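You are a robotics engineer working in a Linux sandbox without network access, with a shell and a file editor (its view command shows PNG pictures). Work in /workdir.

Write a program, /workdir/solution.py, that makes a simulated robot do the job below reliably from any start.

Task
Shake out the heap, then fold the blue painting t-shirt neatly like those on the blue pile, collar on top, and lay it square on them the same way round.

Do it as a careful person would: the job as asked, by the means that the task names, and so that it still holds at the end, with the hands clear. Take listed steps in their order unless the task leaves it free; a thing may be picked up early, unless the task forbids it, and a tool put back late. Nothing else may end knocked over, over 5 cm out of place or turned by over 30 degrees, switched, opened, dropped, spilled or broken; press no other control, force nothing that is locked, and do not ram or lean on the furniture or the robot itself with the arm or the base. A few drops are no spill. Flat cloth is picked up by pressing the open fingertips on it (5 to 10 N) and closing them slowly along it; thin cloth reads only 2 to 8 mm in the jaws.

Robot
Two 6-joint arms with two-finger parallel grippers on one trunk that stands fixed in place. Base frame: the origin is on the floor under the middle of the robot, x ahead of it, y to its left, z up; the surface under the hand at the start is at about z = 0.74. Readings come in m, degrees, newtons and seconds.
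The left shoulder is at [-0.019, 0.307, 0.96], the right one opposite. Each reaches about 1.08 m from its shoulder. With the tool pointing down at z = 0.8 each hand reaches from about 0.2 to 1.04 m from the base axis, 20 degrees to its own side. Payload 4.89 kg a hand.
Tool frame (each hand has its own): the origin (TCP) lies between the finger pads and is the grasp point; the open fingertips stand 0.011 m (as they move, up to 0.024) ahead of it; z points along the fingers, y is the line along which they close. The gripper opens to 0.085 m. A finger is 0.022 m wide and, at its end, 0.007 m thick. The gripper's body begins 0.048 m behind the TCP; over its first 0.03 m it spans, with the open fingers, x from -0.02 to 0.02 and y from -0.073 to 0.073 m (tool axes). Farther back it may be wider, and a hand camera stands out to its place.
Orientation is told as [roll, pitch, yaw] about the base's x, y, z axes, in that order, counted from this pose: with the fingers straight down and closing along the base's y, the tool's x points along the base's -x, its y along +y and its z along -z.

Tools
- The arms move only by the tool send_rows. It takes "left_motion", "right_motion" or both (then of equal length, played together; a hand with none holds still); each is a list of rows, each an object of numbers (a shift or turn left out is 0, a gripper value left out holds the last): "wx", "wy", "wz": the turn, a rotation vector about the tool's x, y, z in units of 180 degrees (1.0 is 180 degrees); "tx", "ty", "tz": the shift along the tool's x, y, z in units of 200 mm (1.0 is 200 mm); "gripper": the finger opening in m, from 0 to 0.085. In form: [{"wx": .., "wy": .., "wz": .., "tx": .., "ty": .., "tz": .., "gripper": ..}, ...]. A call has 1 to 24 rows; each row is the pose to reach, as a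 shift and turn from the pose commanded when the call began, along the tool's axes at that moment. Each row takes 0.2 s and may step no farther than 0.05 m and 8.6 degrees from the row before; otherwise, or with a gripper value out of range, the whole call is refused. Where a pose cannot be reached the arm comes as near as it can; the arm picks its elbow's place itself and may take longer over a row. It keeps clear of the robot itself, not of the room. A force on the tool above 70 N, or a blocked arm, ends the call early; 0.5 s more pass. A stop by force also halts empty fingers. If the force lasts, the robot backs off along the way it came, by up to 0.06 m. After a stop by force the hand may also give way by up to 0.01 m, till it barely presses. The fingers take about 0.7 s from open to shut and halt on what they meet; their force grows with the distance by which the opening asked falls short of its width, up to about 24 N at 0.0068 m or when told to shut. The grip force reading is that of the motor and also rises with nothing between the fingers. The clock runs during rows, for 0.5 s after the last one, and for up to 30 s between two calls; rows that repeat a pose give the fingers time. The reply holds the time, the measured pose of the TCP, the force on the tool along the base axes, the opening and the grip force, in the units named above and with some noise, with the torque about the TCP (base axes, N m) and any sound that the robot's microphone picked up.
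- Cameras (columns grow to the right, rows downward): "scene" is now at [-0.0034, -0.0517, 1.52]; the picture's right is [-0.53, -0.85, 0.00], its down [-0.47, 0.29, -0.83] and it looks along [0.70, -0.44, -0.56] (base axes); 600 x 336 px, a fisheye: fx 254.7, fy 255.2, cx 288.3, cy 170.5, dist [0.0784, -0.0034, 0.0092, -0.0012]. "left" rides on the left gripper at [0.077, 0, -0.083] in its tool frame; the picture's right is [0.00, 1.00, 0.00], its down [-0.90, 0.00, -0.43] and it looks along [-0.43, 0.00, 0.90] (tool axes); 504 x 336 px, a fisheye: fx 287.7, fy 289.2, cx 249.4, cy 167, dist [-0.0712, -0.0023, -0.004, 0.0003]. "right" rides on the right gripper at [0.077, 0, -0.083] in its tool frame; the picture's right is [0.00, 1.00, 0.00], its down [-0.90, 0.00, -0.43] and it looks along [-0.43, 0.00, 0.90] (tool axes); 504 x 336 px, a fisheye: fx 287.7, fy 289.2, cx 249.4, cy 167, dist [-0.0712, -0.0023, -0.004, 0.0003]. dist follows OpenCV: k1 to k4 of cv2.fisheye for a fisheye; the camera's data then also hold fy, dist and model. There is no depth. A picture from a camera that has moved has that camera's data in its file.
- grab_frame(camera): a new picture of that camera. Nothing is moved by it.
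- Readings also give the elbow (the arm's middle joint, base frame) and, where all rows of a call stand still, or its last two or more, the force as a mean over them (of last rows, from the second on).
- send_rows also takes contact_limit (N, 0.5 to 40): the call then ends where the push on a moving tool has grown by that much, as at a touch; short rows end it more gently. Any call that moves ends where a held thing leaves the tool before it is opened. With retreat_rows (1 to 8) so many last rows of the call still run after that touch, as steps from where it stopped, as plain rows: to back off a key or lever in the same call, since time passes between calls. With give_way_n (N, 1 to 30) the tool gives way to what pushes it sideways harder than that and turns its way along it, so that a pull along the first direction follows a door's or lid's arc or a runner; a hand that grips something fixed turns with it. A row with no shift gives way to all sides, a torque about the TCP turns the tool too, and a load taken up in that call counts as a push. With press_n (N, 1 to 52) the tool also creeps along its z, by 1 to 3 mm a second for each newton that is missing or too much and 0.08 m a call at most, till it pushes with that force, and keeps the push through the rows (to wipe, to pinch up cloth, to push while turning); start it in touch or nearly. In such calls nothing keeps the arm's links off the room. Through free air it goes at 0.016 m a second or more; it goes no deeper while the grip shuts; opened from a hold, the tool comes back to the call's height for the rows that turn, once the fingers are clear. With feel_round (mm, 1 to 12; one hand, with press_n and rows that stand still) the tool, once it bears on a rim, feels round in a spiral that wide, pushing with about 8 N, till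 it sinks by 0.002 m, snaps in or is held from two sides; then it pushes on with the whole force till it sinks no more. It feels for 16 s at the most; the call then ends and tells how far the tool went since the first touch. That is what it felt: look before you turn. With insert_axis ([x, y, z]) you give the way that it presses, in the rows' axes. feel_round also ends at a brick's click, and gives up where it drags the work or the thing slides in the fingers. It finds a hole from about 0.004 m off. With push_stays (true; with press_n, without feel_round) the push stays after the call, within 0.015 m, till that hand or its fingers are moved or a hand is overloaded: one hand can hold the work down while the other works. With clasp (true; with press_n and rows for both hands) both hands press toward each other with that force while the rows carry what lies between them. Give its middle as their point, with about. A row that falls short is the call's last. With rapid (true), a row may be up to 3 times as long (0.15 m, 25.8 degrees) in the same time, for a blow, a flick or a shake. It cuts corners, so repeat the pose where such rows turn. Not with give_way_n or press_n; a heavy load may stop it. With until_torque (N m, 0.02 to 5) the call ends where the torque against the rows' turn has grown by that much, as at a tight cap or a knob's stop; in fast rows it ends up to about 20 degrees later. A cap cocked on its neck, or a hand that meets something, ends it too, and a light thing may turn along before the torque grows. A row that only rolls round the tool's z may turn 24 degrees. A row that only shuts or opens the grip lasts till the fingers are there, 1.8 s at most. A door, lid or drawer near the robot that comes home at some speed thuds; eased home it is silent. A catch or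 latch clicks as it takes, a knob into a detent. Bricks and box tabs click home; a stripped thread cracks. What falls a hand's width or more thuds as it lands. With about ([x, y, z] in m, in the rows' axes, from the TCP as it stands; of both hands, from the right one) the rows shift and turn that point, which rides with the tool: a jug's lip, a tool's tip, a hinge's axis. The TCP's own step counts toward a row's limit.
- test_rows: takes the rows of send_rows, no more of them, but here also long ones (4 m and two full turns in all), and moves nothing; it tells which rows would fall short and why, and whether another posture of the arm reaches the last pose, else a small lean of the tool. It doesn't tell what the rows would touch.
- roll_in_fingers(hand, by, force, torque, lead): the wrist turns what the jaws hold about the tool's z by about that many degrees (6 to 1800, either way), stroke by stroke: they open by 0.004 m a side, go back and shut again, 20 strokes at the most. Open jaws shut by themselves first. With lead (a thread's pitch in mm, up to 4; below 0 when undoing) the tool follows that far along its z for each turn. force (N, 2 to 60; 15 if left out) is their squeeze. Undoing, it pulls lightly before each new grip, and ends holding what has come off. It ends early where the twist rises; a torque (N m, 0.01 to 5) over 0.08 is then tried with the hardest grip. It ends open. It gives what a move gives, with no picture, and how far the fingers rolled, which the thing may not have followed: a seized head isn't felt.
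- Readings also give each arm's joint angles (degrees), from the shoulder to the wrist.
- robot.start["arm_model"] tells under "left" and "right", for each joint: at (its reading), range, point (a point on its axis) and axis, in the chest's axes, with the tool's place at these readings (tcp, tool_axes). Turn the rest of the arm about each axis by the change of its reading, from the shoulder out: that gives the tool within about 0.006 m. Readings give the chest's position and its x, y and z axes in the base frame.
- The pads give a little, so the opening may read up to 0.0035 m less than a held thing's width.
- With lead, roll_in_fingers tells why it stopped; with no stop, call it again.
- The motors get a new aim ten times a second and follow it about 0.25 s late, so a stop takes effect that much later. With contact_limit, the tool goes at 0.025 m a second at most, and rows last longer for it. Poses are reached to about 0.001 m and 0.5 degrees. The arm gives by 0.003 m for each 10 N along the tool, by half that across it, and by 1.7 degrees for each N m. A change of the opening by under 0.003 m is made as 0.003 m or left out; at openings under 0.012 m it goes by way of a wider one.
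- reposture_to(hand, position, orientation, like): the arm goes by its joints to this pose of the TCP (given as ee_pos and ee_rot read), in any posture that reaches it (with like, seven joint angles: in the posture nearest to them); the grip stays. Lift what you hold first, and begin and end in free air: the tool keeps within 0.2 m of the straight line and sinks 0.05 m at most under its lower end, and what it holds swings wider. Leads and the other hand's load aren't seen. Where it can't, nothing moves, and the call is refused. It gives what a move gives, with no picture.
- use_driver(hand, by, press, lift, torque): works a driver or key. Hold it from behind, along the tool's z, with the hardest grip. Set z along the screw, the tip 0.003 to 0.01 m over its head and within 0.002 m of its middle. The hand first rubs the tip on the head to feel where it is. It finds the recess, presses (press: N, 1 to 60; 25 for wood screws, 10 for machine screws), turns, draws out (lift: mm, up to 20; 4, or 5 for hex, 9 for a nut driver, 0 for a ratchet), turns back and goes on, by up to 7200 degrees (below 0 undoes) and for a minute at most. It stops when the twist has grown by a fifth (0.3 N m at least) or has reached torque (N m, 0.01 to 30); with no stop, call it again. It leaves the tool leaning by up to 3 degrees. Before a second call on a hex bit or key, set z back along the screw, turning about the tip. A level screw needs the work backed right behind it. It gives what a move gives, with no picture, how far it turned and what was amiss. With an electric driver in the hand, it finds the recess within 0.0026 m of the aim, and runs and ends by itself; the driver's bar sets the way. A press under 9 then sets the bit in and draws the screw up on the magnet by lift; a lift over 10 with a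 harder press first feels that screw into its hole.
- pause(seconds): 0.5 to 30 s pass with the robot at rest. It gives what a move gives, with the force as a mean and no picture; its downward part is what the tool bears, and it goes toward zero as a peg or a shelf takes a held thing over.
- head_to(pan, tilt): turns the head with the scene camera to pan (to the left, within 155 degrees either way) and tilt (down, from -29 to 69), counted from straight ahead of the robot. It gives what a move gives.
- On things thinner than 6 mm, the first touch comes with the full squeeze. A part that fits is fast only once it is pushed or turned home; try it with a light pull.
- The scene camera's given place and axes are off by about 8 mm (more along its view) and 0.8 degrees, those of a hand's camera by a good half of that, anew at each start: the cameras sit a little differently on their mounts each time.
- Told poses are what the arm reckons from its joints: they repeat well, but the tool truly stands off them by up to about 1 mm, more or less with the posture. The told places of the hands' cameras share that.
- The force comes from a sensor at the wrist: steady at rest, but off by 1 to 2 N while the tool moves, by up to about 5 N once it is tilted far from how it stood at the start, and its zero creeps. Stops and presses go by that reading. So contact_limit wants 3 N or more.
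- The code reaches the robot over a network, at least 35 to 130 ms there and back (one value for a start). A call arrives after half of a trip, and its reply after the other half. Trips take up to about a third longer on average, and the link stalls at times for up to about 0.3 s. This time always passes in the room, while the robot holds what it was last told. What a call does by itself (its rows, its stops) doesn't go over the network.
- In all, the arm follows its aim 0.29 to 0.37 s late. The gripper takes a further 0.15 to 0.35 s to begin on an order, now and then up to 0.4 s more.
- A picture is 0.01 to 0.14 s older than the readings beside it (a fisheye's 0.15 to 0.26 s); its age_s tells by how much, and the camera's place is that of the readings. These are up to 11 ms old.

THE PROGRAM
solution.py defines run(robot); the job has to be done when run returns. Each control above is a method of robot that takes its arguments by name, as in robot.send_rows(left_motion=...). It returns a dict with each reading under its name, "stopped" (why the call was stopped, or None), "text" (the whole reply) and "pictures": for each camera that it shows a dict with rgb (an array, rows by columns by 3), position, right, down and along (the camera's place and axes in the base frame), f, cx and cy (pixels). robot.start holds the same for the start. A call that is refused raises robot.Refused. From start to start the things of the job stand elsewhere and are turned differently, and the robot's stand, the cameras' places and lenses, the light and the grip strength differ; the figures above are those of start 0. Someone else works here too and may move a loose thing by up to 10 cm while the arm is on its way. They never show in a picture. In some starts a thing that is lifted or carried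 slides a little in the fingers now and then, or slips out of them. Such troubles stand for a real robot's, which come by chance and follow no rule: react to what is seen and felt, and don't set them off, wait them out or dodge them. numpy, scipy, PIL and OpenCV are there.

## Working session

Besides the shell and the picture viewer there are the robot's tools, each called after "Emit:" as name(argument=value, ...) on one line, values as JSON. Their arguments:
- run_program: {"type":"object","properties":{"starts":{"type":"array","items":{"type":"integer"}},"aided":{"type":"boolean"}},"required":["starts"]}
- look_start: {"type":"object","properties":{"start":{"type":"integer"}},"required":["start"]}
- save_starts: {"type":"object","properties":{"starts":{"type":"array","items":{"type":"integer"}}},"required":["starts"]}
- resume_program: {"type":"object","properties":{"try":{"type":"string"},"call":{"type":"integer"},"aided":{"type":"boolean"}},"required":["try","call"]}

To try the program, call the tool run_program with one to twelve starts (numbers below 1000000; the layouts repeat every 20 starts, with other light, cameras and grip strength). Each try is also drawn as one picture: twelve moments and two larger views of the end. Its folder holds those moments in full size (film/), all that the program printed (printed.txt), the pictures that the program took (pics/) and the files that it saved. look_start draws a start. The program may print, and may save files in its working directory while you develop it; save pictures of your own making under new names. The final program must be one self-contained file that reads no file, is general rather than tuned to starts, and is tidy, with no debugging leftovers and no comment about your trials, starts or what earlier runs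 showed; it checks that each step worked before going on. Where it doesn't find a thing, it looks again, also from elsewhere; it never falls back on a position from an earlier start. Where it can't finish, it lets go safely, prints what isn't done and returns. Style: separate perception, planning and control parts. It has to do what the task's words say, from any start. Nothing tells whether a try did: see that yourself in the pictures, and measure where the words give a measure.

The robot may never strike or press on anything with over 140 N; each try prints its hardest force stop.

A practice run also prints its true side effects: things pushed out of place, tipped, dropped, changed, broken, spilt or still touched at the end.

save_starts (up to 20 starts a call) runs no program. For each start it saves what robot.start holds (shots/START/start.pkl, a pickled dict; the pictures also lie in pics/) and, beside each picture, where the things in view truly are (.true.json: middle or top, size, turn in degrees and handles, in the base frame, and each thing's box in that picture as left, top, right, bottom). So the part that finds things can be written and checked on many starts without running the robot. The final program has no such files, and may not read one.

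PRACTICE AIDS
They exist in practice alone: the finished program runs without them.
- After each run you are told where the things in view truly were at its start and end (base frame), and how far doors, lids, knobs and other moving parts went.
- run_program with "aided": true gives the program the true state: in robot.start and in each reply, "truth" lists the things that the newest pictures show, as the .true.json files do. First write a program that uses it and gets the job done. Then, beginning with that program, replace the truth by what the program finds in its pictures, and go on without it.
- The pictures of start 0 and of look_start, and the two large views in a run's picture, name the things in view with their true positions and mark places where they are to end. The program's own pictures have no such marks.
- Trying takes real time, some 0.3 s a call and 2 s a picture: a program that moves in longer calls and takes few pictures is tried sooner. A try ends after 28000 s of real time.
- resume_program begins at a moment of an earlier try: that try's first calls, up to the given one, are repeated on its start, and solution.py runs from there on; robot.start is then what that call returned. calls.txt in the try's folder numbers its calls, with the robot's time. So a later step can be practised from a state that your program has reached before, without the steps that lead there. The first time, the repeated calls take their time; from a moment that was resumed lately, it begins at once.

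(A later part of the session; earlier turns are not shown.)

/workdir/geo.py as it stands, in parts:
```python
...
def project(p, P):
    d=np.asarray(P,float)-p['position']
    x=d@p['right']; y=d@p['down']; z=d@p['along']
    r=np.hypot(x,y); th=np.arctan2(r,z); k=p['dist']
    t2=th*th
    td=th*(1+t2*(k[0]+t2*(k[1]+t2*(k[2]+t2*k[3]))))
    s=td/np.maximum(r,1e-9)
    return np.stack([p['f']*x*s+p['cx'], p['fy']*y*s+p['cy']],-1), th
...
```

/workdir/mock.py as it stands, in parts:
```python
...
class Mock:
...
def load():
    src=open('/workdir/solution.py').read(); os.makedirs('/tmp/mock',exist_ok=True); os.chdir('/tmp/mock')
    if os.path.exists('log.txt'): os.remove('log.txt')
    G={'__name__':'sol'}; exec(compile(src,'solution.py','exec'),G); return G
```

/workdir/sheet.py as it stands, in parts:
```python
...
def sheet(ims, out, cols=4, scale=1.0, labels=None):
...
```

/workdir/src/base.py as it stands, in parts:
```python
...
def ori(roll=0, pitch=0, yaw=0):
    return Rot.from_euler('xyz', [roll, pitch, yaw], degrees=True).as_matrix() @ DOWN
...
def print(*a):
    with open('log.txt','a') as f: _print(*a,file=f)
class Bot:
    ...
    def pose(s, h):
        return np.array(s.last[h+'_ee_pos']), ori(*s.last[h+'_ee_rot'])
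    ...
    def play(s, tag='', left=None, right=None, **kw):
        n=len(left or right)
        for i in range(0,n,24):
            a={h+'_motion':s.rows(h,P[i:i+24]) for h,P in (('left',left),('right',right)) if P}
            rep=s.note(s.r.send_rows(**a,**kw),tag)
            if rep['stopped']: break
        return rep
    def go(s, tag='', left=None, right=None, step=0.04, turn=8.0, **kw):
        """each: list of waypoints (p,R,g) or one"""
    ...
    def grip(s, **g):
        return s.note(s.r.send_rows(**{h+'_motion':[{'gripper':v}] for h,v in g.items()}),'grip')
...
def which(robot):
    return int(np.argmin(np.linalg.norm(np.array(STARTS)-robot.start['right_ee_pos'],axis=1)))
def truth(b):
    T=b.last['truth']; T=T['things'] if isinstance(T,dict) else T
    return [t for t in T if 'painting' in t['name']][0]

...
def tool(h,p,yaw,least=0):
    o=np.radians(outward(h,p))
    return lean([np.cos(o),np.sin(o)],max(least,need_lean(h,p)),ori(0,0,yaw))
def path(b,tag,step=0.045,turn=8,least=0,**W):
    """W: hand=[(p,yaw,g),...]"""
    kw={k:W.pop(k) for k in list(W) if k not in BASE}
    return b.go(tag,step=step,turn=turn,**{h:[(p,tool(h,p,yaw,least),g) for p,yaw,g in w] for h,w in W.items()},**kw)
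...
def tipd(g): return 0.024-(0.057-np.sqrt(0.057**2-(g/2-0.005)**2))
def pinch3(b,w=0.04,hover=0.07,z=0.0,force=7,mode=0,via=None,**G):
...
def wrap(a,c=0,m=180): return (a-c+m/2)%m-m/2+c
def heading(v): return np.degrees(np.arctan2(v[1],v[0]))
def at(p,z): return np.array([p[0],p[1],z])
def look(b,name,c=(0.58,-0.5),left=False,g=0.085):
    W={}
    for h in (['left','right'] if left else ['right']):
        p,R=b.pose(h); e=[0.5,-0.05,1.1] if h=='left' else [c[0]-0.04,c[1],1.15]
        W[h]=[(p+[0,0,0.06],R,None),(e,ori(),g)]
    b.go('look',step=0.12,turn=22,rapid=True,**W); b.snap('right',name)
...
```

```bash
cd /workdir && cat geo.py kin.py mock.py m.py sheet.py oview.py logs.py; ls runs | tail -30
```

```text
import numpy as np, cv2
def project(p, P):
    d=np.asarray(P,float)-p['position']
    x=d@p['right']; y=d@p['down']; z=d@p['along']
    r=np.hypot(x,y); th=np.arctan2(r,z); k=p['dist']
    t2=th*th
    td=th*(1+t2*(k[0]+t2*(k[1]+t2*(k[2]+t2*k[3]))))
    s=td/np.maximum(r,1e-9)
    return np.stack([p['f']*x*s+p['cx'], p['fy']*y*s+p['cy']],-1), th
def ortho(p,z=0.74,x0=0.1,x1=1.2,y0=-1.5,y1=0.4,res=0.002):
    xs=np.arange(x1,x0,-res); ys=np.arange(y1,y0,-res)
    X,Y=np.meshgrid(xs,ys,indexing='ij')
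    uv,th=project(p,np.stack([X,Y,np.full_like(X,z)],-1))
    uv[th>1.35]=-10
    return cv2.remap(p['rgb'],uv[...,0].astype('f4'),uv[...,1].astype('f4'),cv2.INTER_CUBIC)
import pickle, numpy as np
from scipy.spatial.transform import Rotation as Rot
S=pickle.load(open('/workdir/shots/0/start.pkl','rb')); M=S['arm_model']; CH=np.array([0,0,0.96])
DOWN = np.diag([-1.0, 1.0, -1.0])
def ori(roll=0, pitch=0, yaw=0):
    return Rot.from_euler('xyz', [roll, pitch, yaw], degrees=True).as_matrix() @ DOWN
def frame(z, y):
    z=np.array(z,float); z/=np.linalg.norm(z); y=np.array(y,float); y-=z*(y@z); y/=np.linalg.norm(y)
    return np.stack([np.cross(y,z),y,z],1)
IDX=[0,1,3,4,5,6]
def rv(a,t):
    K=np.array([[0,-a[2],a[1]],[a[2],0,-a[0]],[-a[1],a[0],0]]); return np.eye(3)+np.sin(t)*K+(1-np.cos(t))*K@K
def fk(h,q):
    m=M[h]; R=np.eye(3); t=np.zeros(3); pts=[]; axs=[]
    for k,i in enumerate(IDX):
        a=np.array(m['axis'][i]); a=a/np.linalg.norm(a); p=np.array(m['point'][i])
        pts.append(R@p+t+CH); axs.append(R@a)
        Ri=rv(a,np.radians(q[k]-m['at'][i])); t=R@(p-Ri@p)+t; R=R@Ri
    return R@np.array(m['tcp'])+t+CH, R@np.array(m['tool_axes']).T, np.array(pts), np.array(axs)
def ik(h,p,R,q,it=40):
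    q=np.array(q,float); rg=np.array(M[h]['range'])[IDX]
    for _ in range(it):
        p0,R0,pts,axs=fk(h,q)
        e=np.r_[p-p0,0.3*Rot.from_matrix(R@R0.T).as_rotvec()]
        if np.linalg.norm(e)<2e-4: break
        J=np.vstack([np.cross(axs,p0-pts).T,0.3*axs.T])
        d=np.degrees(J.T@np.linalg.solve(J@J.T+1e-4*np.eye(6),e)); d*=min(1,10/np.abs(d).max())
        q=np.clip(q+d,rg[:,0],rg[:,1])
    return q,np.linalg.norm(e)
def home(h): return np.array(M[h]['at'])[IDX]
def track(h,ways,q=None,verbose=True):
    q=home(h) if q is None else q; worst=0
    for p,R in ways:
        p=np.array(p,float); p0,R0,_,_=fk(h,q); w=Rot.from_matrix(R0.T@R).as_rotvec()
        n=int(max(np.linalg.norm(p-p0)/0.05,np.linalg.norm(w)/0.15))+1; e=0; j6=[]
        for i in range(1,n+1):
            q,ei=ik(h,p0+(p-p0)*i/n,R0@Rot.from_rotvec(w*i/n).as_matrix(),q); e=max(e,ei); j6.append(q[4])
        worst=max(worst,e)
        if verbose: print(h,p,'q',q.round(),'err',round(e,3),'j6',round(min(j6)),round(max(j6)),'elbow',fk(h,q)[2][2].round(2))
    return q,worst
if __name__=='__main__':
    track('left',[([0.4,0.25,1.1],frame([0.15,-1,0],[1,0,0])),([0.42,-0.31,0.97],frame([0.3,-1,0],[1,0.3,0]))])
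    track('left',[([0.4,-0.05,1.1],frame([0.6,-1,0],[1,0,0])),([0.42,-0.31,0.97],frame([0.5,-1,0],[1,0.3,0]))])
    for lean in (0,20,30,45):
        out=[]
        for x in (0.35,0.4,0.5,0.6,0.7,0.8,0.9):
            q=home('left'); last=None
            for y in np.arange(0.1,-0.8,-0.01):
                d=np.array([x-0.06,y-0.42,0]); d/=np.linalg.norm(d); a=np.radians(lean)
                R=Rot.from_rotvec(np.cross([0,0,-1],d)*a).as_matrix()@ori()
                q,e=ik('left',np.array([x,y,0.76]),R,q,100)
                if e<1e-3 and q[2]>10: last=y
            out.append((x,round(float(last),2)))
        print(lean,out)
import sys, pickle, numpy as np, os
from scipy.spatial.transform import Rotation as Rot
import kin
class Refused(Exception): pass
def segdist(a,b,c,d):
    t=np.linspace(0,1,12)[:,None]; A=a+(b-a)*t; B=c+(d-c)*t
    return np.linalg.norm(A[:,None]-B[None],axis=2).min()
def caps(h,q):
    p,R,pts,ax=kin.fk(h,q); s=ax[1]*np.sign(ax[1]@(pts[1]-pts[0]))
    sh=pts[0]+s*0.138; el=pts[2]; elo=el+s*0.131
    w2=pts[4]; w3=w2+ax[4]*(ax[4]@(pts[5]-w2))
    return {'upper':(sh,elo,0.06),'elbow':(el-s*0.04,elo+s*0.04,0.06),'fore':(el,pts[3],0.045),'w1':(pts[3],w2,0.05),'w2':(w2-(w3-w2)*0.35,w3,0.042),'w3':(w3-R[:,2]*0.04,p-R[:,2]*0.13,0.047),
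            'grip':(p-R[:,2]*0.07+R[:,1]*0.045,p-R[:,2]*0.07-R[:,1]*0.045,0.028),'cam':(p-R[:,2]*0.09,p-R[:,2]*0.09+R[:,0]*0.08,0.022)}
class Mock:
    Refused=Refused
    def __init__(s,k,truth=None):
        s.start=pickle.load(open(f'/workdir/shots/{k}/start.pkl','rb')); s.truth=truth; s.t=0; s.n=0
        s.q={h:np.array(s.start[h+'_joint angles'])[kin.IDX] for h in ('left','right')}; s.g={'left':.085,'right':.085}
        if truth: s.start['truth']=truth(s)
    def rep(s):
        r=dict(s.start); r['time_s']=s.t; r['pictures']={}; r.pop('arm_model')
        for h in s.q:
            p,R,_,_=kin.fk(h,s.q[h]); r[h+'_ee_pos']=[round(float(v),4) for v in p]; r[h+'_ee_rot']=[round(float(v),2) for v in Rot.from_matrix(R@kin.DOWN.T).as_euler('xyz',degrees=True)]
            r[h+'_joint angles']=[round(float(v),1) for v in np.insert(s.q[h],2,0)]; r[h+'_finger_gap']=max(s.g[h],0.003)
        if s.truth: r['truth']=s.truth(s)
        return r
    def send_rows(s,left_motion=None,right_motion=None,rapid=False,**kw):
        s.n+=1; M={h:m for h,m in (('left',left_motion),('right',right_motion)) if m}; P={h:kin.fk(h,s.q[h])[:2] for h in M}; msg={}
        n=len(next(iter(M.values()))); assert all(len(m)==n for m in M.values()) and n<=24
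        prev={h:(np.zeros(3),np.eye(3)) for h in M}
        for i in range(n):
            for h,m in M.items():
                r=m[i]; t=np.array([r.get(k,0) for k in ('tx','ty','tz')])*0.2; W=Rot.from_rotvec(np.array([r.get(k,0) for k in ('wx','wy','wz')])*np.pi).as_matrix()
                f=3 if rapid else 1
                if np.linalg.norm(t-prev[h][0])>0.05*f+1e-6 or np.degrees(Rot.from_matrix(prev[h][1].T@W).magnitude())>8.6*f: raise Refused(f'step too long {h} row {i}')
                prev[h]=(t,W); p,R=P[h]
                s.q[h],e=kin.ik(h,p+R@t,R@W,s.q[h]); s.g[h]=r.get('gripper',s.g[h])
                if e>0.001: msg[h+' short']=(i,round(e,3),s.q[h].round())
                if min(abs(s.q[h][4]),180-abs(s.q[h][4]))<20: msg[h+' wrist singular']=(i,s.q[h].round())
            C={h:caps(h,s.q[h]) for h in s.q}
            for a,A in C['left'].items():
                for b,B in C['right'].items():
                    d=segdist(A[0],A[1],B[0],B[1])-A[2]-B[2]
                    if d<0.012 and d<msg.get('close',(9,))[0]: msg['close']=(round(d,3),a,b,i)
            for h in C:
                for a,A in C[h].items():
                    for e in A[:2]:
                        if e[0]>0.28 and e[2]-A[2]<0.75: msg[h+' low']=(a,i,round(e[2]-A[2],3))
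                        if e[0]+A[2]>0.84 and e[2]+A[2]>1.28 or e[0]+A[2]>1.04: msg[h+' shelf/wall']=(a,i,e.round(2))
        if msg: print('call',s.n,'t',round(s.t,1),{h:kin.fk(h,s.q[h])[0].round(2) for h in M},msg)
        s.t+=n*0.2+0.6
        return s.rep()
    def grab_frame(s,camera): return {'pictures':{camera:s.start['pictures'][camera]},'text':'','stopped':None}
    def head_to(s,**k): return s.rep()
    def pause(s,seconds): s.t+=seconds; return s.rep()
def load():
    src=open('/workdir/solution.py').read(); os.makedirs('/tmp/mock',exist_ok=True); os.chdir('/tmp/mock')
    if os.path.exists('log.txt'): os.remove('log.txt')
    G={'__name__':'sol'}; exec(compile(src,'solution.py','exec'),G); return G
import mock, json, sys
for k in (0,1,6,9,4,13):
  G=mock.load()
  def truth(m):
    t=json.load(open(f'/workdir/shots/{k}/pics/000_scene.true.json'))['things']
    if m.n>4:
        t[0]['own_corners']=[[0.39,-0.37,.74],[0.41,-0.68,.74],[0.66,-0.28,.74],[0.7,-0.71,.74]]; t[0]['neck']=[0.57 if k!=9 else 0.63,-0.5,0.74]
    if m.n>11: t[0]['neck']=[0.83,-0.5,0.74]
    return t
  print('==',k); m=mock.Mock(k,truth); G['run'](m); print(m.t)
import sys, glob, pickle, re, numpy as np, cv2
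from PIL import Image
def sheet(ims, out, cols=4, scale=1.0, labels=None):
    H=max(i.shape[0] for i in ims); W=max(i.shape[1] for i in ims)
    rows=(len(ims)+cols-1)//cols
    S=np.zeros((rows*H,cols*W,3),'u1')
    for k,i in enumerate(ims):
        r,c=divmod(k,cols); S[r*H:r*H+i.shape[0],c*W:c*W+i.shape[1]]=i if i.ndim==3 else i[...,None]
        if labels: cv2.putText(S,str(labels[k]),(c*W+4,r*H+16),0,0.5,(255,0,0),1,cv2.LINE_AA)
    if scale!=1: S=cv2.resize(S,None,fx=scale,fy=scale,interpolation=cv2.INTER_AREA if scale<1 else cv2.INTER_CUBIC)
    Image.fromarray(S).save(out)
if __name__=='__main__':
    cols=int(sys.argv[1]); scale=float(sys.argv[2]); fs=[]
    for a in sys.argv[3:]: fs+=sorted(glob.glob(a))
    sheet([np.array(Image.open(f).convert('RGB')) for f in fs],'view/s.png',cols,scale,[re.sub(r'runs/|pics/|.png|.jpg','',f) for f in fs])
import sys, glob, pickle, re, numpy as np
from geo import *; from sheet import sheet
def oview(fs,cols=6,box=(0.3,0.9,-0.8,-0.2),res=0.002,out='view/s.png',z=0.743,gain=1.3):
    ims=[]
    for f in fs:
        p=next(iter(pickle.load(open(f,'rb'))['pictures'].values()))
        ims.append(np.clip(ortho(p,z,*box,res)*gain,0,255).astype('u1'))
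    sheet(ims,out,cols,1,[re.sub(r'runs/|snap_|.pkl|start','',f) for f in fs])
if __name__=='__main__':
    fs=[]
    for a in sys.argv[3:]: fs+=sorted(glob.glob(a))
    oview(fs,int(sys.argv[1]),res=float(sys.argv[2]))
import sys,re,glob
for d in sorted(glob.glob(f'runs/{sys.argv[1]}*')):
    L=open(d+'/log.txt').read().splitlines(); out=[]; tp=0
    for l in L:
        m=re.match(r'\[([\d.]+)s/(\d+)\] (\w+)',l)
        if m:
            t=float(m[1])
            if m[3]=='press': out.append(f"{t-tp:.1f}s:"+','.join(f'{float(a)*1000:.1f}/{float(b):.0f}' for a,b in re.findall(r'g([\d.]+) ([\d.]+)',l) if float(a)<0.03))
            if 'stop: None' not in l: out.append('STOP '+l[:150])
            tp=t; real=m[2]
        elif 'reach' in l or 'short' in l: out.append(l[:200])
        elif l.startswith('flat'): out.append(str([round(float(x),3) for x in re.findall(r'\((-?[\d.e-]+)\)',l)]))
    print(d[5:],L[0],tp,real,*out)
005_start0
006_start0
007_start0
008_start0
009_start0
009_start1
010_start0
010_start1
010_start11
010_start13
010_start16
010_start18
010_start19
010_start2
010_start3
010_start4
010_start5
010_start9
011_start0
011_start1
011_start11
011_start13
011_start16
011_start18
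011_start2
011_start3
011_start4
011_start5
011_start6
011_start9
```

```bash
cd /workdir && ls runs/011_start1 runs/011_start4; python oview.py 6 0.002 'runs/011_start1/snap_[abcd]_*.pkl' 'runs/011_start4/snap_[abcd]_*.pkl' 'runs/011_start11/snap_[abcd]_*.pkl' 'runs/011_start13/snap_[abcd]_*.pkl' 'runs/011_start16/snap_[abcd]_*.pkl' 'runs/011_start9/snap_[abcd]_*.pkl'
```

```text
runs/011_start1:
calls.txt
film
film.png
log.txt
pics
printed.txt
snap_a_right.pkl
snap_b_right.pkl
snap_c_right.pkl
snap_d_right.pkl
snap_n00_right.pkl
snap_n02_right.pkl
snap_n11_right.pkl
snap_n13_right.pkl
solution.py

runs/011_start4:
calls.txt
film
film.png
log.txt
pics
printed.txt
snap_a_right.pkl
snap_b_right.pkl
snap_c_right.pkl
snap_d_right.pkl
snap_n00_right.pkl
snap_n02_right.pkl
snap_n11_right.pkl
snap_n13_right.pkl
solution.py
```

View /workdir/view/s.png

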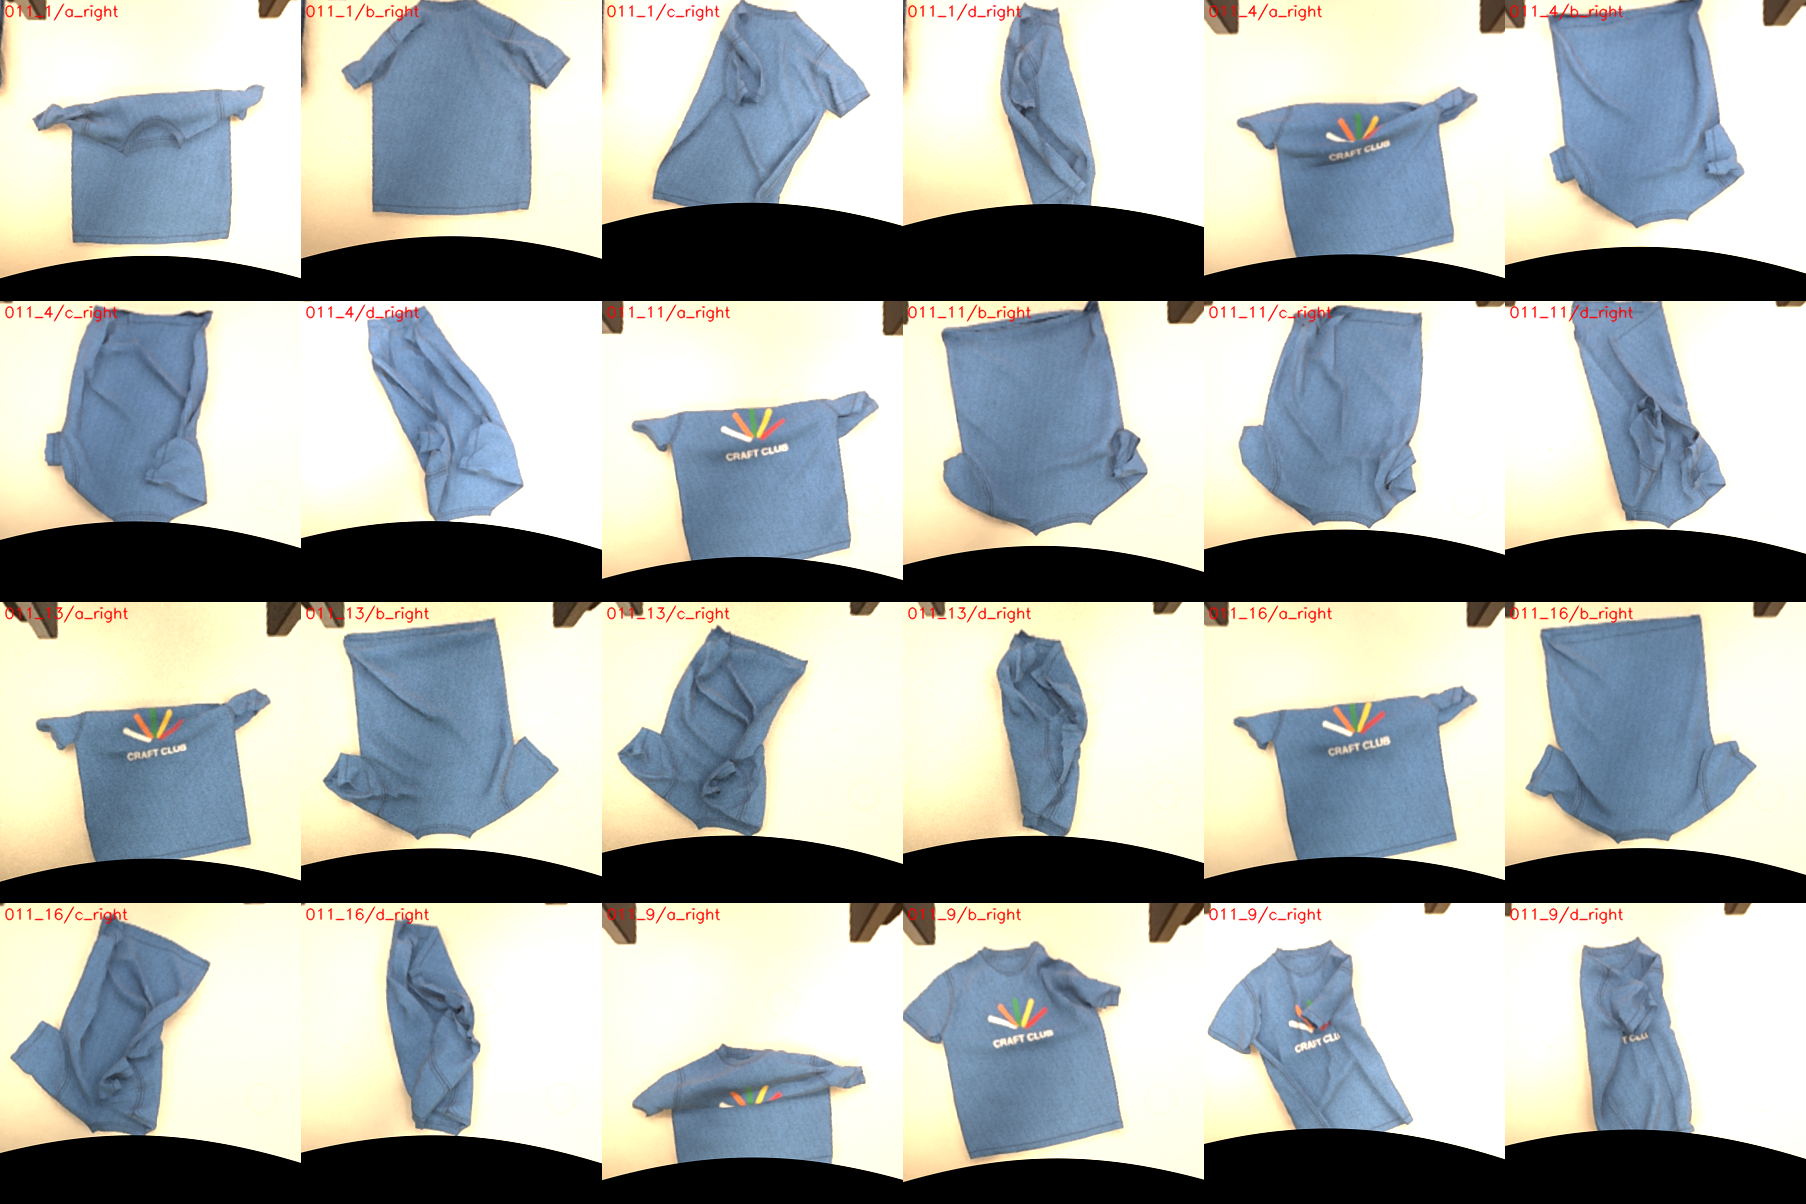

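View /workdir/start0/pics/000_scene.png

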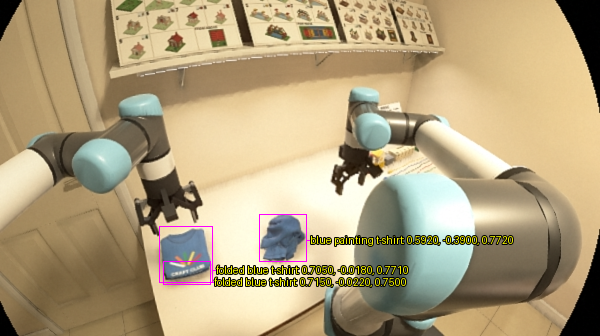

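```bash
cd /workdir && cat > v1.py <<'E'
import pickle, numpy as np, cv2
from geo import *; from sheet import sheet
ims=[]
for f in ['runs/011_start1/snap_b_right.pkl','runs/011_start9/snap_b_right.pkl','runs/011_start16/snap_b_right.pkl']:
    rep=pickle.load(open(f,'rb')); p=rep['pictures']['right']
    T=rep['truth']; T=T['things'] if isinstance(T,dict) else T
    t=[t for t in T if 'painting' in t['name']][0]; own=np.array(t['own_corners']); print(t)
    o=(own[0]+own[1])[:2]/2; u=(own[1]-own[0])[:2]; u/=np.linalg.norm(u); v=np.array([-u[1],u[0]]); v*=np.sign(v@(np.array(t['neck'][:2])-o)); u=np.array([v[1],-v[0]])
    V,U=np.meshgrid(np.arange(0.5,-0.05,-0.001),np.arange(-0.3,0.3,0.001),indexing='ij')
    P=o+U[...,None]*u+V[...,None]*v; uv,th=project(p,np.dstack([P,np.full(U.shape,0.743)]))
    im=np.clip(cv2.remap(p['rgb'],uv[...,0].astype('f4'),uv[...,1].astype('f4'),cv2.INTER_CUBIC)*1.2,0,255).astype('u1')
    for k in range(0,600,50): im[::4,k]=(255,0,0)
    for k in range(0,550,50): im[k,::4]=(255,0,0)
    for q in list(own)+[t['neck']]:
        d=np.array(q[:2])-o; cv2.circle(im,(int(300+1000*d@u),int(500-1000*d@v)),3,(255,255,0),-1)
    ims.append(im)
sheet(ims,'view/s.png',3)
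E
python v1.py
```

```text
{'name': 'blue painting t-shirt', 'centre': [0.683, -0.501, 0.744], 'corners': [[0.463, -0.341, 0.745], [0.466, -0.654, 0.747], [0.791, -0.718, 0.745], [0.748, -0.279, 0.745]], 'top_z': 0.768, 'own_corners': [[0.466, -0.654, 0.747], [0.463, -0.341, 0.745], [0.717, -0.313, 0.753], [0.764, -0.721, 0.746]], 'lies_open': 0.91, 'neck': [0.883, -0.498, 0.749]}
{'name': 'blue painting t-shirt', 'centre': [0.632, -0.446, 0.746], 'corners': [[0.391, -0.339, 0.742], [0.452, -0.646, 0.749], [0.735, -0.643, 0.745], [0.696, -0.21, 0.746]], 'top_z': 0.768, 'own_corners': [[0.391, -0.339, 0.742], [0.452, -0.646, 0.749], [0.716, -0.628, 0.741], [0.681, -0.216, 0.741]], 'lies_open': 0.88, 'neck': [0.818, -0.422, 0.742]}
{'name': 'blue painting t-shirt', 'centre': [0.629, -0.457, 0.745], 'corners': [[0.525, -0.25, 0.755], [0.569, -0.7, 0.749], [0.864, -0.586, 0.749], [0.834, -0.278, 0.751]], 'top_z': 0.763, 'own_corners': [[0.828, -0.286, 0.752], [0.864, -0.586, 0.749], [0.566, -0.683, 0.741], [0.524, -0.26, 0.747]], 'lies_open': 0.92, 'neck': [0.426, -0.479, 0.742]}
```

View /workdir/view/s.png

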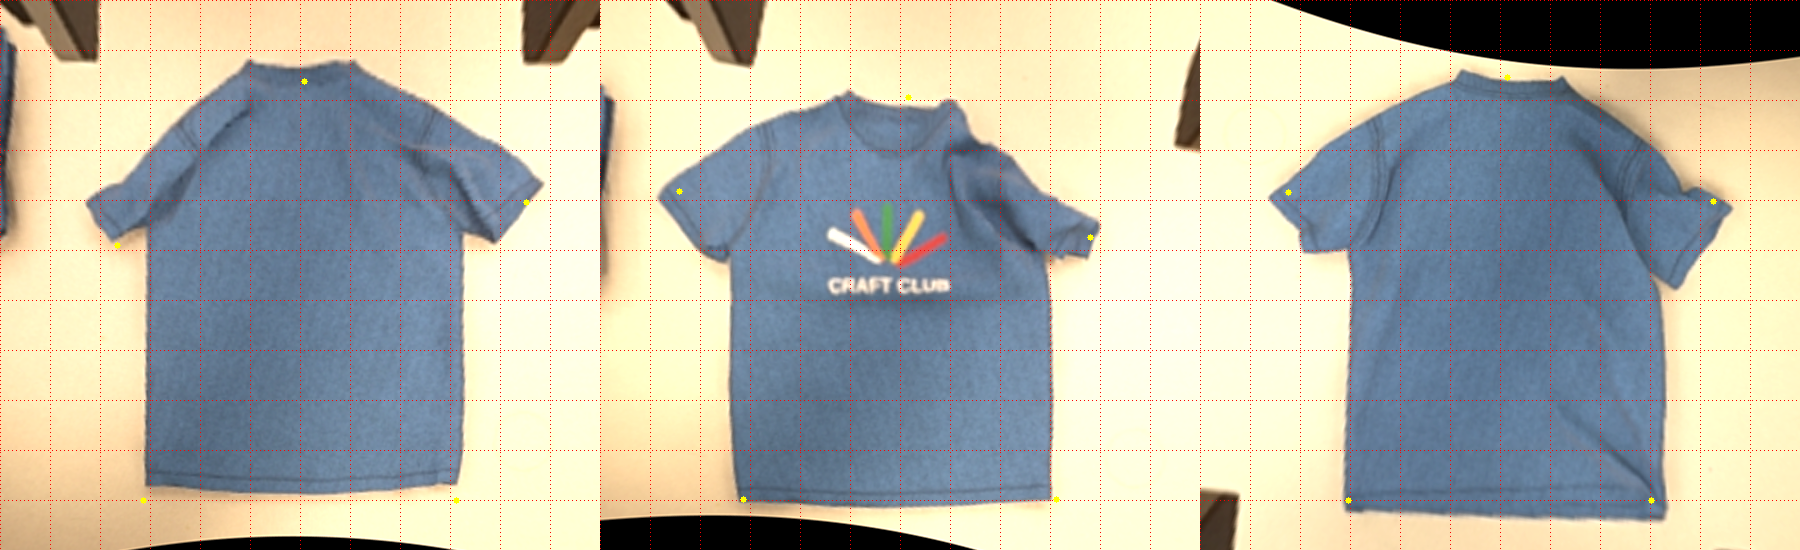

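```bash
cd /workdir && cat >> src/base.py <<'E'

def rot2(v,deg):
    a=np.radians(deg); c,s=np.cos(a),np.sin(a); return np.array([c*v[0]-s*v[1],s*v[0]+c*v[1]])
def sframe(b):
    """origin at hem middle, v to the neck, u to the left of v"""
    t=truth(b); own=np.array(t['own_corners'])[:,:2]; o=(own[0]+own[1])/2; n=np.array(t['neck'][:2]); v=n-o; L=np.linalg.norm(v); v/=L
    return o,rot2(v,90),v,own,L
def tcp(h,xy,yaw,g,z=0.0,least=0):
    tip=np.array([xy[0],xy[1],0.7415+z]); R=tool(h,tip+[0,0,0.02],yaw,least)
    return tip-R[:,2]*tipd(g)+[0,0,0.011*abs(R[2,0])+(g/2+0.007)*abs(R[2,1])],R
def pmove(b,c0,c1,turn,force=4,dstep=6,z=0.003,**G):
    """G: hand=(xy,yaw,gap): press and carry the cloth from c0 to c1, turning"""
    def at_(h,s):
        xy,yaw,g=G[h]; return tcp(h,c0+(c1-c0)*s+rot2(np.array(xy)-c0,turn*s),yaw+turn*s,g,z)+(g,)
    P={h:at_(h,0) for h in G}
    b.go('hover',step=0.12,turn=22,rapid=True,**{h:(p+[0,0,0.05],R,g) for h,(p,R,g) in P.items()})
    b.go('down',step=0.04,**{h:[(p+[0,0,0.01],R,g),(p,R,g)] for h,(p,R,g) in P.items()})
    n=int(max(abs(turn)/dstep,np.linalg.norm(c1-c0)/0.025))+1
    b.play('pmove',press_n=force,**{h:[P[h]]*2+[at_(h,i/n) for i in range(1,n+1)] for h in G})
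    up(b,G)
def up(b,hands,dz=0.05):
    b.go('up',**{h:(b.pose(h)[0]+[0,0,dz],None,None) for h in hands},step=0.05)
def fold2(b,peak=0.8,w=0.035,n=8,zend=0.008,rel=0.03,**G):
    """G: hand=(p,q,yaw)"""
    pinch3(b,w=w,hover=0.05,**{h:(p,yaw) for h,(p,q,yaw) in G.items()})
    W={}
    for h,(p,q,yaw) in G.items():
        r=np.linalg.norm(q-p)/2; W[h]=[]
        for a in np.linspace(0,np.pi,n+1)[1:]:
            W[h].append(tcp(h,p+(q-p)*(1-np.cos(a))/2,yaw,0.003,peak*r*np.sin(a)+zend*a/np.pi)+(None,))
    b.go('fold',step=0.045,**W)
    b.grip(**{h:rel for h in G}); up(b,G)
def pile(robot):
    T=robot.start['truth']; T=T['things'] if isinstance(T,dict) else T
    return max([t for t in T if 'folded' in t['name']],key=lambda t:t['centre'][2])
E
python - <<'E'
import json
for k in (0,3,9):
    for t in json.load(open(f'/workdir/shots/{k}/pics/000_scene.true.json'))['things'][:3]: print(k,t)
E
```

```text
0 {'name': 'blue painting t-shirt', 'centre': [0.592, -0.39, 0.772], 'corners': [[0.493, -0.354, 0.742], [0.663, -0.488, 0.744], [0.694, -0.439, 0.744], [0.545, -0.272, 0.748]], 'top_z': 0.851, 'own_corners': [[0.671, -0.384, 0.741], [0.599, -0.393, 0.741], [0.543, -0.291, 0.741], [0.647, -0.466, 0.741]], 'lies_open': 0.2, 'neck': [0.508, -0.366, 0.745], 'box': [259, 214, 306, 261]}
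0 {'name': 'folded blue t-shirt', 'centre': [0.705, -0.018, 0.771], 'size': [0.189, 0.229, 0.021], 'yaw': -97.0, 'tilt': 0, 'foot_top_z': [0.761, 0.782], 'box': [159, 226, 212, 282]}
0 {'name': 'folded blue t-shirt', 'centre': [0.715, -0.022, 0.75], 'size': [0.189, 0.229, 0.021], 'yaw': -99.0, 'tilt': 0, 'foot_top_z': [0.738, 0.762], 'box': [163, 261, 210, 284]}
3 {'name': 'blue painting t-shirt', 'centre': [0.592, -0.39, 0.772], 'corners': [[0.493, -0.354, 0.742], [0.663, -0.488, 0.744], [0.694, -0.439, 0.744], [0.545, -0.272, 0.748]], 'top_z': 0.851, 'own_corners': [[0.671, -0.384, 0.741], [0.599, -0.393, 0.741], [0.543, -0.291, 0.741], [0.647, -0.466, 0.741]], 'lies_open': 0.2, 'neck': [0.508, -0.366, 0.745], 'box': [179, 193, 223, 246]}
3 {'name': 'folded blue t-shirt', 'centre': [0.727, -0.118, 0.771], 'size': [0.189, 0.229, 0.021], 'yaw': -80.0, 'tilt': 0, 'foot_top_z': [0.761, 0.782], 'box': [95, 214, 162, 274]}
3 {'name': 'folded blue t-shirt', 'centre': [0.739, -0.106, 0.75], 'size': [0.189, 0.229, 0.021], 'yaw': -83.0, 'tilt': 0, 'foot_top_z': [0.738, 0.762], 'box': [97, 234, 161, 277]}
9 {'name': 'blue painting t-shirt', 'centre': [0.598, -0.369, 0.772], 'corners': [[0.496, -0.321, 0.744], [0.646, -0.488, 0.748], [0.697, -0.405, 0.742], [0.527, -0.271, 0.744]], 'top_z': 0.851, 'own_corners': [[0.519, -0.376, 0.741], [0.591, -0.367, 0.741], [0.647, -0.468, 0.741], [0.543, -0.294, 0.741]], 'lies_open': 0.2, 'neck': [0.682, -0.394, 0.745], 'box': [254, 119, 299, 165]}
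9 {'name': 'folded blue t-shirt', 'centre': [0.659, -0.066, 0.771], 'size': [0.189, 0.229, 0.021], 'yaw': -79.0, 'tilt': 0, 'foot_top_z': [0.761, 0.782], 'box': [169, 138, 232, 189]}
```

```bash
cd /workdir && cat > e.py <<'E'
ORDER=[0,1,2,3,5,6,7,8,4,9,11,13]
def st1(b,tail):
    own=np.array(truth(b)['own_corners']); t1=own[2][1]>own[3][1]
    if t1: L=([0.545,-0.293],-40); R=([0.648,-0.477],75)
    else:  L=([0.543,-0.284],-80); R=([0.646,-0.467],-40)
    pinch3(b,w=0.035,hover=0.13,left=L,right=R)
    yl,yr=L[1]-20,R[1]-20
    d=np.array([0.1,-0.995,0]); half=0.218
    C=[np.array(c) for c in [[0.5,-0.42,1.12],[0.37,-0.46,1.10],[0.43,-0.49,1.02]]+tail]
    path(b,'lay',left=[([*L[0],0.9],L[1],None)]+[(c-d*half,yl,None) for c in C],right=[([*R[0],0.9],R[1],None)]+[(c+d*half,yr,None) for c in C])
    b.grip(left=0.04,right=0.04)
    look(b,'a',left=True)
def run(robot):
    b=Bot(robot); k=which(robot); j=ORDER.index(k); print('start',k,j)
    tail=[[0.66,-0.50,0.785]]
    if j==8: tail=[[0.60,-0.5,0.90],[0.60,-0.5,0.865],[0.54,-0.5,0.84],[0.52,-0.5,0.80],[0.53,-0.5,0.775],[0.68,-0.5,0.775]]
    if j==9: tail=[[0.60,-0.5,0.90],[0.60,-0.5,0.865],[0.54,-0.5,0.83],[0.48,-0.5,0.775],[0.68,-0.5,0.775]]
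    st1(b,tail)
    o,u,v,own,L=sframe(b); hv=heading(v)
    if j<8:
        n=o+v*(L+0.005); y=wrap(hv-90,-30)
        pinch3(b,w=[0.03,0.04][j%2],right=(n,y),force=0,z=[0.002,0.003][j//2%2],mode=j//4)
        path(b,'unfold',step=0.035,right=[(at(n+v*0.04,0.82),y,None),(at(n+v*0.13,0.87),y,None),(at(n+v*0.22,0.83),y,None),(at(n+v*0.27,0.775),y,None)])
        b.grip(right=0.04); look(b,'b',c=(0.62,-0.5))
    elif j>=10:
        a,c=(own[1],own[0]) if own[1][1]>own[0][1] else (own[0],own[1])
        a=a+v*0.012-u*0.012; c=c+v*0.012+u*0.012
        yl=hv-90; yr=hv+90
        pinch3(b,left=(a,yl),right=(c,yr),hover=0.1,w=0.035)
        half=np.linalg.norm(a-c)/2+[0.004,0.009][j%2]; d=np.array([0.15,-0.989,0]); yl+=8-hv; yr+=8-hv
        C=[np.array([0.52,-0.48,1.0]),np.array([0.45,-0.45,1.26]),np.array([0.33,-0.46,1.235]),np.array([0.41,-0.49,1.17]),np.array([0.60,-0.49,1.02]),np.array([0.82,-0.44,0.78])]
        path(b,'lay',left=[(c-d*half,yl,None) for c in C],right=[(c+d*half,yr,None) for c in C])
        b.grip(left=0.04,right=0.04); look(b,'b',left=True,c=(0.6,-0.47))
    o,u,v,own,L=sframe(b); hv=heading(v); print('flat',L,hv)
    if L<0.37: return
    turn=wrap(-90-hv,0,360); c0=o+v*0.21; c1=np.array([0.56,-0.51])
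    if j in (0,1,2,3,8,10):
        pmove(b,c0,c1,turn,right=(c0,wrap(hv-90+(90 if j in (1,3) else 0),-turn/2),0.085))
    elif turn<0:
        pmove(b,c0,c1,turn,left=(o+u*0.12+v*0.035,0,0.01),right=(o-u*0.11+v*0.34,45,0.01))
    else:
        pmove(b,c0,c1,turn,left=(o-u*0.11+v*0.035,-90,0.01),right=(o+u*0.11+v*0.34,-45,0.01))
    look(b,'c',left=True,c=(0.54,-0.5))
    o,u,v,own,L=sframe(b); hv=heading(v)
    if L<0.37: return
    for s in (-1,1):
        if j in (8,9):
            p=o+u*s*0.09+v*0.015; q=o+u*s*0.09+v*0.395
            pinch3(b,w=0.035,left=(p,hv+180),right=(q,hv+180))
            W=[(-0.01,0.03,0.05),(-0.05,0.08,0.15),(-0.045,0.075,0.13),(0,0.045,0.06),(0.01,0.012,0.012)]
            b.go('under',step=0.035,left=[tcp('left',p+u*s*d,hv+180,0.003,z)+(None,) for d,z,_ in W],right=[tcp('right',q+u*s*d,hv+180,0.003,z)+(None,) for d,_,z in W])
            b.grip(left=0.03,right=0.03); up(b,('left','right'))
        else:
            S=np.array(truth(b)['own_corners'])[2:,:2]; S=S[np.argmax(s*(S-o)@u)]
            su,sv=(np.array([s*(S-o)@u,(S-o)@v])+[0.19,0.29])/2
            if su<0.17: su,sv=0.15,0.3
            hu=[0.148,0.14][j%2]; f=0.09
            fold2(b,peak=[0.8,1.0][j//2%2],left=(o+u*s*hu+v*0.015,o+u*s*(2*f-hu+0.01)+v*0.015,hv+180),right=(o+u*s*su+v*sv,o+u*s*(2*f-su+0.01)+v*sv,hv+180))
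        look(b,'de'[s>0],left=True,c=(0.54,-0.5))
    o,u,v,own,L=sframe(b); hv=heading(v); c0=o+v*0.21
    turn=wrap((0 if j in (8,9) else 180)-hv,0,360)
    pmove(b,c0,np.array([0.57,-0.385]),turn,right=(c0,wrap(hv-90,-turn/2),0.085),z=0.006)
    look(b,'f',c=(0.54,-0.42))
    o,u,v,own,L=sframe(b); hv=heading(v)
    P=pile(robot); ph=P['yaw']+90; pv=rot2([1,0],ph); pu=rot2(pv,90); pc=np.array(P['centre'][:2])
    if j in (8,9):
        m=o+v*0.215; pinch3(b,w=0.035,z=0.004,left=(m+u*0.07,hv+90),right=(m-u*0.07,hv+90))
        near=pc-pv*0.105
        W=[(m,hv,0.27),(near+pv*0.2,ph,0.28),(near+pv*0.2,ph,0.245),(near+pv*0.13,ph,0.2),(near+pv*0.05,ph,0.13),(near,ph,0.06)]
    else:
        hv=wrap(hv,0); p=o+v*0.385; q=o+v*0.05
        fold2(b,peak=0.9,zend=0.015,n=10,left=(p-u*0.07,q-u*0.07,hv+90),right=(p+u*0.07,q+u*0.07,hv+90))
        look(b,'g',left=True,c=(0.62,-0.42))
        pinch3(b,w=0.04,z=0.008,left=(q-u*0.07,hv+90),right=(q+u*0.07,hv+90))
        near=pc-pv*0.11
        W=[(q+v*0.05,hv,0.11),(q+v*0.16,hv,0.24),(near,ph,0.25),(near+pv*0.01,ph,0.21),(near+pv*0.07,ph,0.18),(near+pv*0.135,ph,0.12),(near+pv*0.175,ph,0.055)]
    b.go('carry',step=0.04,**{h:[tcp(h,c+rot2([0,s*0.07],a),a+90,0.003,z)+(None,) for c,a,z in W] for h,s in (('left',1),('right',-1))})
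    b.grip(left=0.03,right=0.03); up(b,('left','right'))
    b.go('look',step=0.12,turn=22,rapid=True,left=([pc[0]-0.04,pc[1],1.1],ori(),0.085),right=([0.5,-0.5,1.1],ori(),0.085)); b.snap('left','h')
E
cat src/base.py e.py > solution.py
cat > m.py <<'E'
import mock, json, sys, numpy as np
for k in (0,1,5,4,9,11,13):
  G=mock.load(); st={'c':None}
  snap=G['Bot'].snap
  def sn(s,cam,name=None):
    st['c']=name; s.last=s.r.rep(); return None
  G['Bot'].snap=sn
  def truth(m):
    t=json.load(open(f'/workdir/shots/{k}/pics/000_scene.true.json'))['things']
    c=st['c']
    if c:
        o,h,L={'a':((0.39,-0.52),5,0.17 if k not in (4,9) else 0.42),'b':((0.43,-0.52),5,0.42) if k not in (11,13) else ((0.83,-0.44),188,0.42),'c':((0.56,-0.30),-90,0.42),'f':((0.78,-0.385),180,0.42) if k not in (4,9) else ((0.36,-0.385),0,0.42)}[{'d':'c','e':'c','g':'f','h':'f'}.get(c,c)]
        v=G['rot2']([1,0],h); u=G['rot2'](v,90); o=np.array(o)
        t[0]['own_corners']=[[*(o+u*a+v*b),0.74] for a,b in ((-.157,0),(.157,0),(.21,.28),(-.21,.28))]; t[0]['neck']=[*(o+v*L),0.74]
    return t
  print('==',k); m=mock.Mock(k,truth); G['run'](m); print(m.t)
E
python m.py 2>&1 | cut -c1-260
```

```text
== 0
call 38 t 58.6 {'left': array([ 0.39, -0.31,  0.81]), 'right': array([ 0.39, -0.46,  0.81])} {'close': (np.float64(0.003), 'cam', 'w3', 4)}
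call 39 t 60.2 {'left': array([ 0.39, -0.31,  0.76]), 'right': array([ 0.39, -0.46,  0.76])} {'close': (np.float64(0.003), 'cam', 'w3', 0)}
call 40 t 61.2 {'left': array([ 0.39, -0.31,  0.76]), 'right': array([ 0.39, -0.46,  0.76])} {'close': (np.float64(0.003), 'cam', 'w3', 0)}
call 41 t 62.2 {'left': array([ 0.72, -0.31,  0.78]), 'right': array([ 0.73, -0.46,  0.78])} {'close': (np.float64(0.003), 'cam', 'w3', 0)}
call 48 t 74.2 {'left': array([0.72, 0.05, 0.91]), 'right': array([ 0.7 , -0.09,  0.91])} {'close': (np.float64(0.003), 'cam', 'w3', 17)}
call 49 t 79.6 {'left': array([0.78, 0.04, 0.82]), 'right': array([ 0.76, -0.1 ,  0.82])} {'close': (np.float64(0.003), 'cam', 'w3', 0)}
call 50 t 80.8 {'left': array([0.78, 0.04, 0.82]), 'right': array([ 0.76, -0.1 ,  0.82])} {'close': (np.float64(0.003), 'cam', 'w3', 0)}
call 51 t 81.6 {'left': array([0.78, 0.04, 0.87]), 'right': array([ 0.76, -0.1 ,  0.87])} {'close': (np.float64(0.003), 'cam', 'w3', 0)}
84.19999999999999
== 1
call 38 t 59.0 {'left': array([ 0.39, -0.31,  0.81]), 'right': array([ 0.39, -0.45,  0.81])} {'close': (np.float64(0.003), 'cam', 'w3', 4)}
call 39 t 60.6 {'left': array([ 0.39, -0.31,  0.76]), 'right': array([ 0.39, -0.45,  0.76])} {'close': (np.float64(0.003), 'cam', 'w3', 0)}
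call 40 t 61.6 {'left': array([ 0.39, -0.31,  0.76]), 'right': array([ 0.39, -0.45,  0.76])} {'close': (np.float64(0.003), 'cam', 'w3', 0)}
call 41 t 62.6 {'left': array([ 0.72, -0.31,  0.78]), 'right': array([ 0.73, -0.46,  0.78])} {'close': (np.float64(0.003), 'cam', 'w3', 0)}
call 48 t 74.6 {'left': array([ 0.85, -0.05,  0.85]), 'right': array([ 0.86, -0.19,  0.85])} {'close': (np.float64(0.003), 'cam', 'w3', 15)}
call 49 t 80.0 {'left': array([ 0.87, -0.05,  0.82]), 'right': array([ 0.88, -0.19,  0.82])} {'close': (np.float64(0.009), 'cam', 'w3', 0)}
call 50 t 80.8 {'left': array([ 0.87, -0.05,  0.82]), 'right': array([ 0.88, -0.19,  0.82])} {'close': (np.float64(0.009), 'cam', 'w3', 0)}
call 51 t 81.6 {'left': array([ 0.87, -0.05,  0.87]), 'right': array([ 0.88, -0.19,  0.87])} {'close': (np.float64(0.009), 'cam', 'w3', 1)}
call 52 t 82.6 {'left': array([0.51, 0.03, 0.84]), 'right': array([ 0.5, -0.5,  1.1])} {'left short': (4, np.float64(0.921), array([ 28., 112.,   2., -46.,  90.,  29.])), 'left low': ('cam', 4, np.float64(0.729))}
84.19999999999999
== 5
Traceback (most recent call last):
  File "/workdir/m.py", line 16, in <module>
    print('==',k); m=mock.Mock(k,truth); G['run'](m); print(m.t)
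                                         ~~~~~~~~^^^
  File "solution.py", line 253, in run
    P=pile(robot); ph=P['yaw']+90; pv=rot2([1,0],ph); pu=rot2(pv,90); pc=np.array(P['centre'][:2])
  File "solution.py", line 188, in pile
    return max([t for t in T if 'folded' in t['name']],key=lambda t:t['centre'][2])
ValueError: max() iterable argument is empty
```

```bash
cd /workdir && python - <<'E'
import json,glob,pickle
P=[]
for k in range(20):
    f=[t for g in glob.glob(f'shots/{k}/pics/*.true.json') for t in json.load(open(g))['things'] if 'folded' in t['name'] and t['centre'][2]>0.76]
    P.append((f[0]['centre'][0],f[0]['centre'][1],f[0]['yaw']) if f else None)
print(P)
print(pickle.load(open('shots/0/start.pkl','rb'))['arm_model']['left']['range'])
s=open('src/base.py').read(); i=s.index('def pile(robot)')
open('src/base.py','w').write(s[:i]+f"PILES={P}\ndef pile(robot):\n    p=PILES[which(robot)]; return dict(centre=[p[0],p[1],0.771],yaw=p[2])\n")
E
sed -i 's/left=(m+u\*0.07,hv+90)/left=(m+u*0.07,hv-90)/; s/left=(p-u\*0.07,q-u\*0.07,hv+90)/left=(p-u*0.07,q-u*0.07,hv-90)/; s/left=(q-u\*0.07,hv+90)/left=(q-u*0.07,hv-90)/; s/a),a+90,0.003,z)/a),a-90*s,0.003,z)/' e.py
cat src/base.py e.py > solution.py; python m.py 2>&1 | cut -c1-260
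```

```text
[(0.705, -0.018, -97.0), (0.811, -0.124, -88.0), None, (0.727, -0.118, -80.0), (0.663, -0.058, -105.0), None, (0.794, -0.119, -87.0), None, (0.773, -0.039, -70.0), (0.659, -0.066, -79.0), (0.681, -0.061, -109.0), (0.662, -0.036, -95.0), None, (0.655, -0.052, -97.0), (0.673, -0.077, -88.0), (0.656, -0.06, -74.0), (0.781, -0.004, -91.0), (0.679, -0.044, -111.0), (0.695, -0.127, -79.0), (0.769, -0.134, -76.0)]
[[-170.0, 170.0], [-95.0, 112.0], [0.0, 0.0], [2.0, 164.0], [-66.0, 273.0], [-170.0, 170.0], [-175.0, 175.0]]
== 0
84.19999999999999
== 1
call 52 t 82.6 {'left': array([0.5 , 0.03, 0.83]), 'right': array([ 0.5, -0.5,  1.1])} {'left short': (4, np.float64(0.919), array([ 28., 112.,   2., -46.,  89.,  30.])), 'left low': ('cam', 4, np.float64(0.727))}
84.19999999999999
== 5
Traceback (most recent call last):
  File "/workdir/m.py", line 16, in <module>
    print('==',k); m=mock.Mock(k,truth); G['run'](m); print(m.t)
                                         ~~~~~~~~^^^
  File "solution.py", line 253, in run
    P=pile(robot); ph=P['yaw']+90; pv=rot2([1,0],ph); pu=rot2(pv,90); pc=np.array(P['centre'][:2])
  File "solution.py", line 188, in pile
    p=PILES[which(robot)]; return dict(centre=[p[0],p[1],0.771],yaw=p[2])
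                                               ~^^^
TypeError: 'NoneType' object is not subscriptable
```

```bash
cd /workdir && sed -i 's/^ORDER=.*/ORDER=[0,1,3,6,8,10,14,15,4,9,11,13]/' e.py && sed -i 's/(0,1,5,4,9,11,13)/(3,8,4,9,11,13)/' m.py && cat src/base.py e.py > solution.py; python m.py 2>&1 | cut -c1-260
```

```text
== 3
83.6
== 8
86.19999999999999
== 4
67.0
== 9
67.8
== 11
89.79999999999998
== 13
Traceback (most recent call last):
  File "/workdir/m.py", line 16, in <module>
    print('==',k); m=mock.Mock(k,truth); G['run'](m); print(m.t)
                                         ~~~~~~~~^^^
  File "solution.py", line 230, in run
    pmove(b,c0,c1,turn,left=(o-u*0.11+v*0.035,-90,0.01),right=(o+u*0.11+v*0.34,-45,0.01))
    ~~~~~^^^^^^^^^^^^^^^^^^^^^^^^^^^^^^^^^^^^^^^^^^^^^^^^^^^^^^^^^^^^^^^^^^^^^^^^^^^^^^^^
  File "solution.py", line 172, in pmove
    b.play('pmove',press_n=force,**{h:[P[h]]*2+[at_(h,i/n) for i in range(1,n+1)] for h in G})
    ~~~~~~^^^^^^^^^^^^^^^^^^^^^^^^^^^^^^^^^^^^^^^^^^^^^^^^^^^^^^^^^^^^^^^^^^^^^^^^^^^^^^^^^^^^
  File "solution.py", line 42, in play
    rep=s.note(s.r.send_rows(**a,**kw),tag)
               ~~~~~~~~~~~~~^^^^^^^^^^
  File "/workdir/mock.py", line 35, in send_rows
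    if np.linalg.norm(t-prev[h][0])>0.05*f+1e-6 or np.degrees(Rot.from_matrix(prev[h][1].T@W).magnitude())>8.6*f: raise Refused(f'step too long {h} row {i}')
                                                                                                                  ^^^^^^^^^^^^^^^^^^^^^^^^^^^^^^^^^^^^^^^^^^^
mock.Refused: step too long left row 2
```

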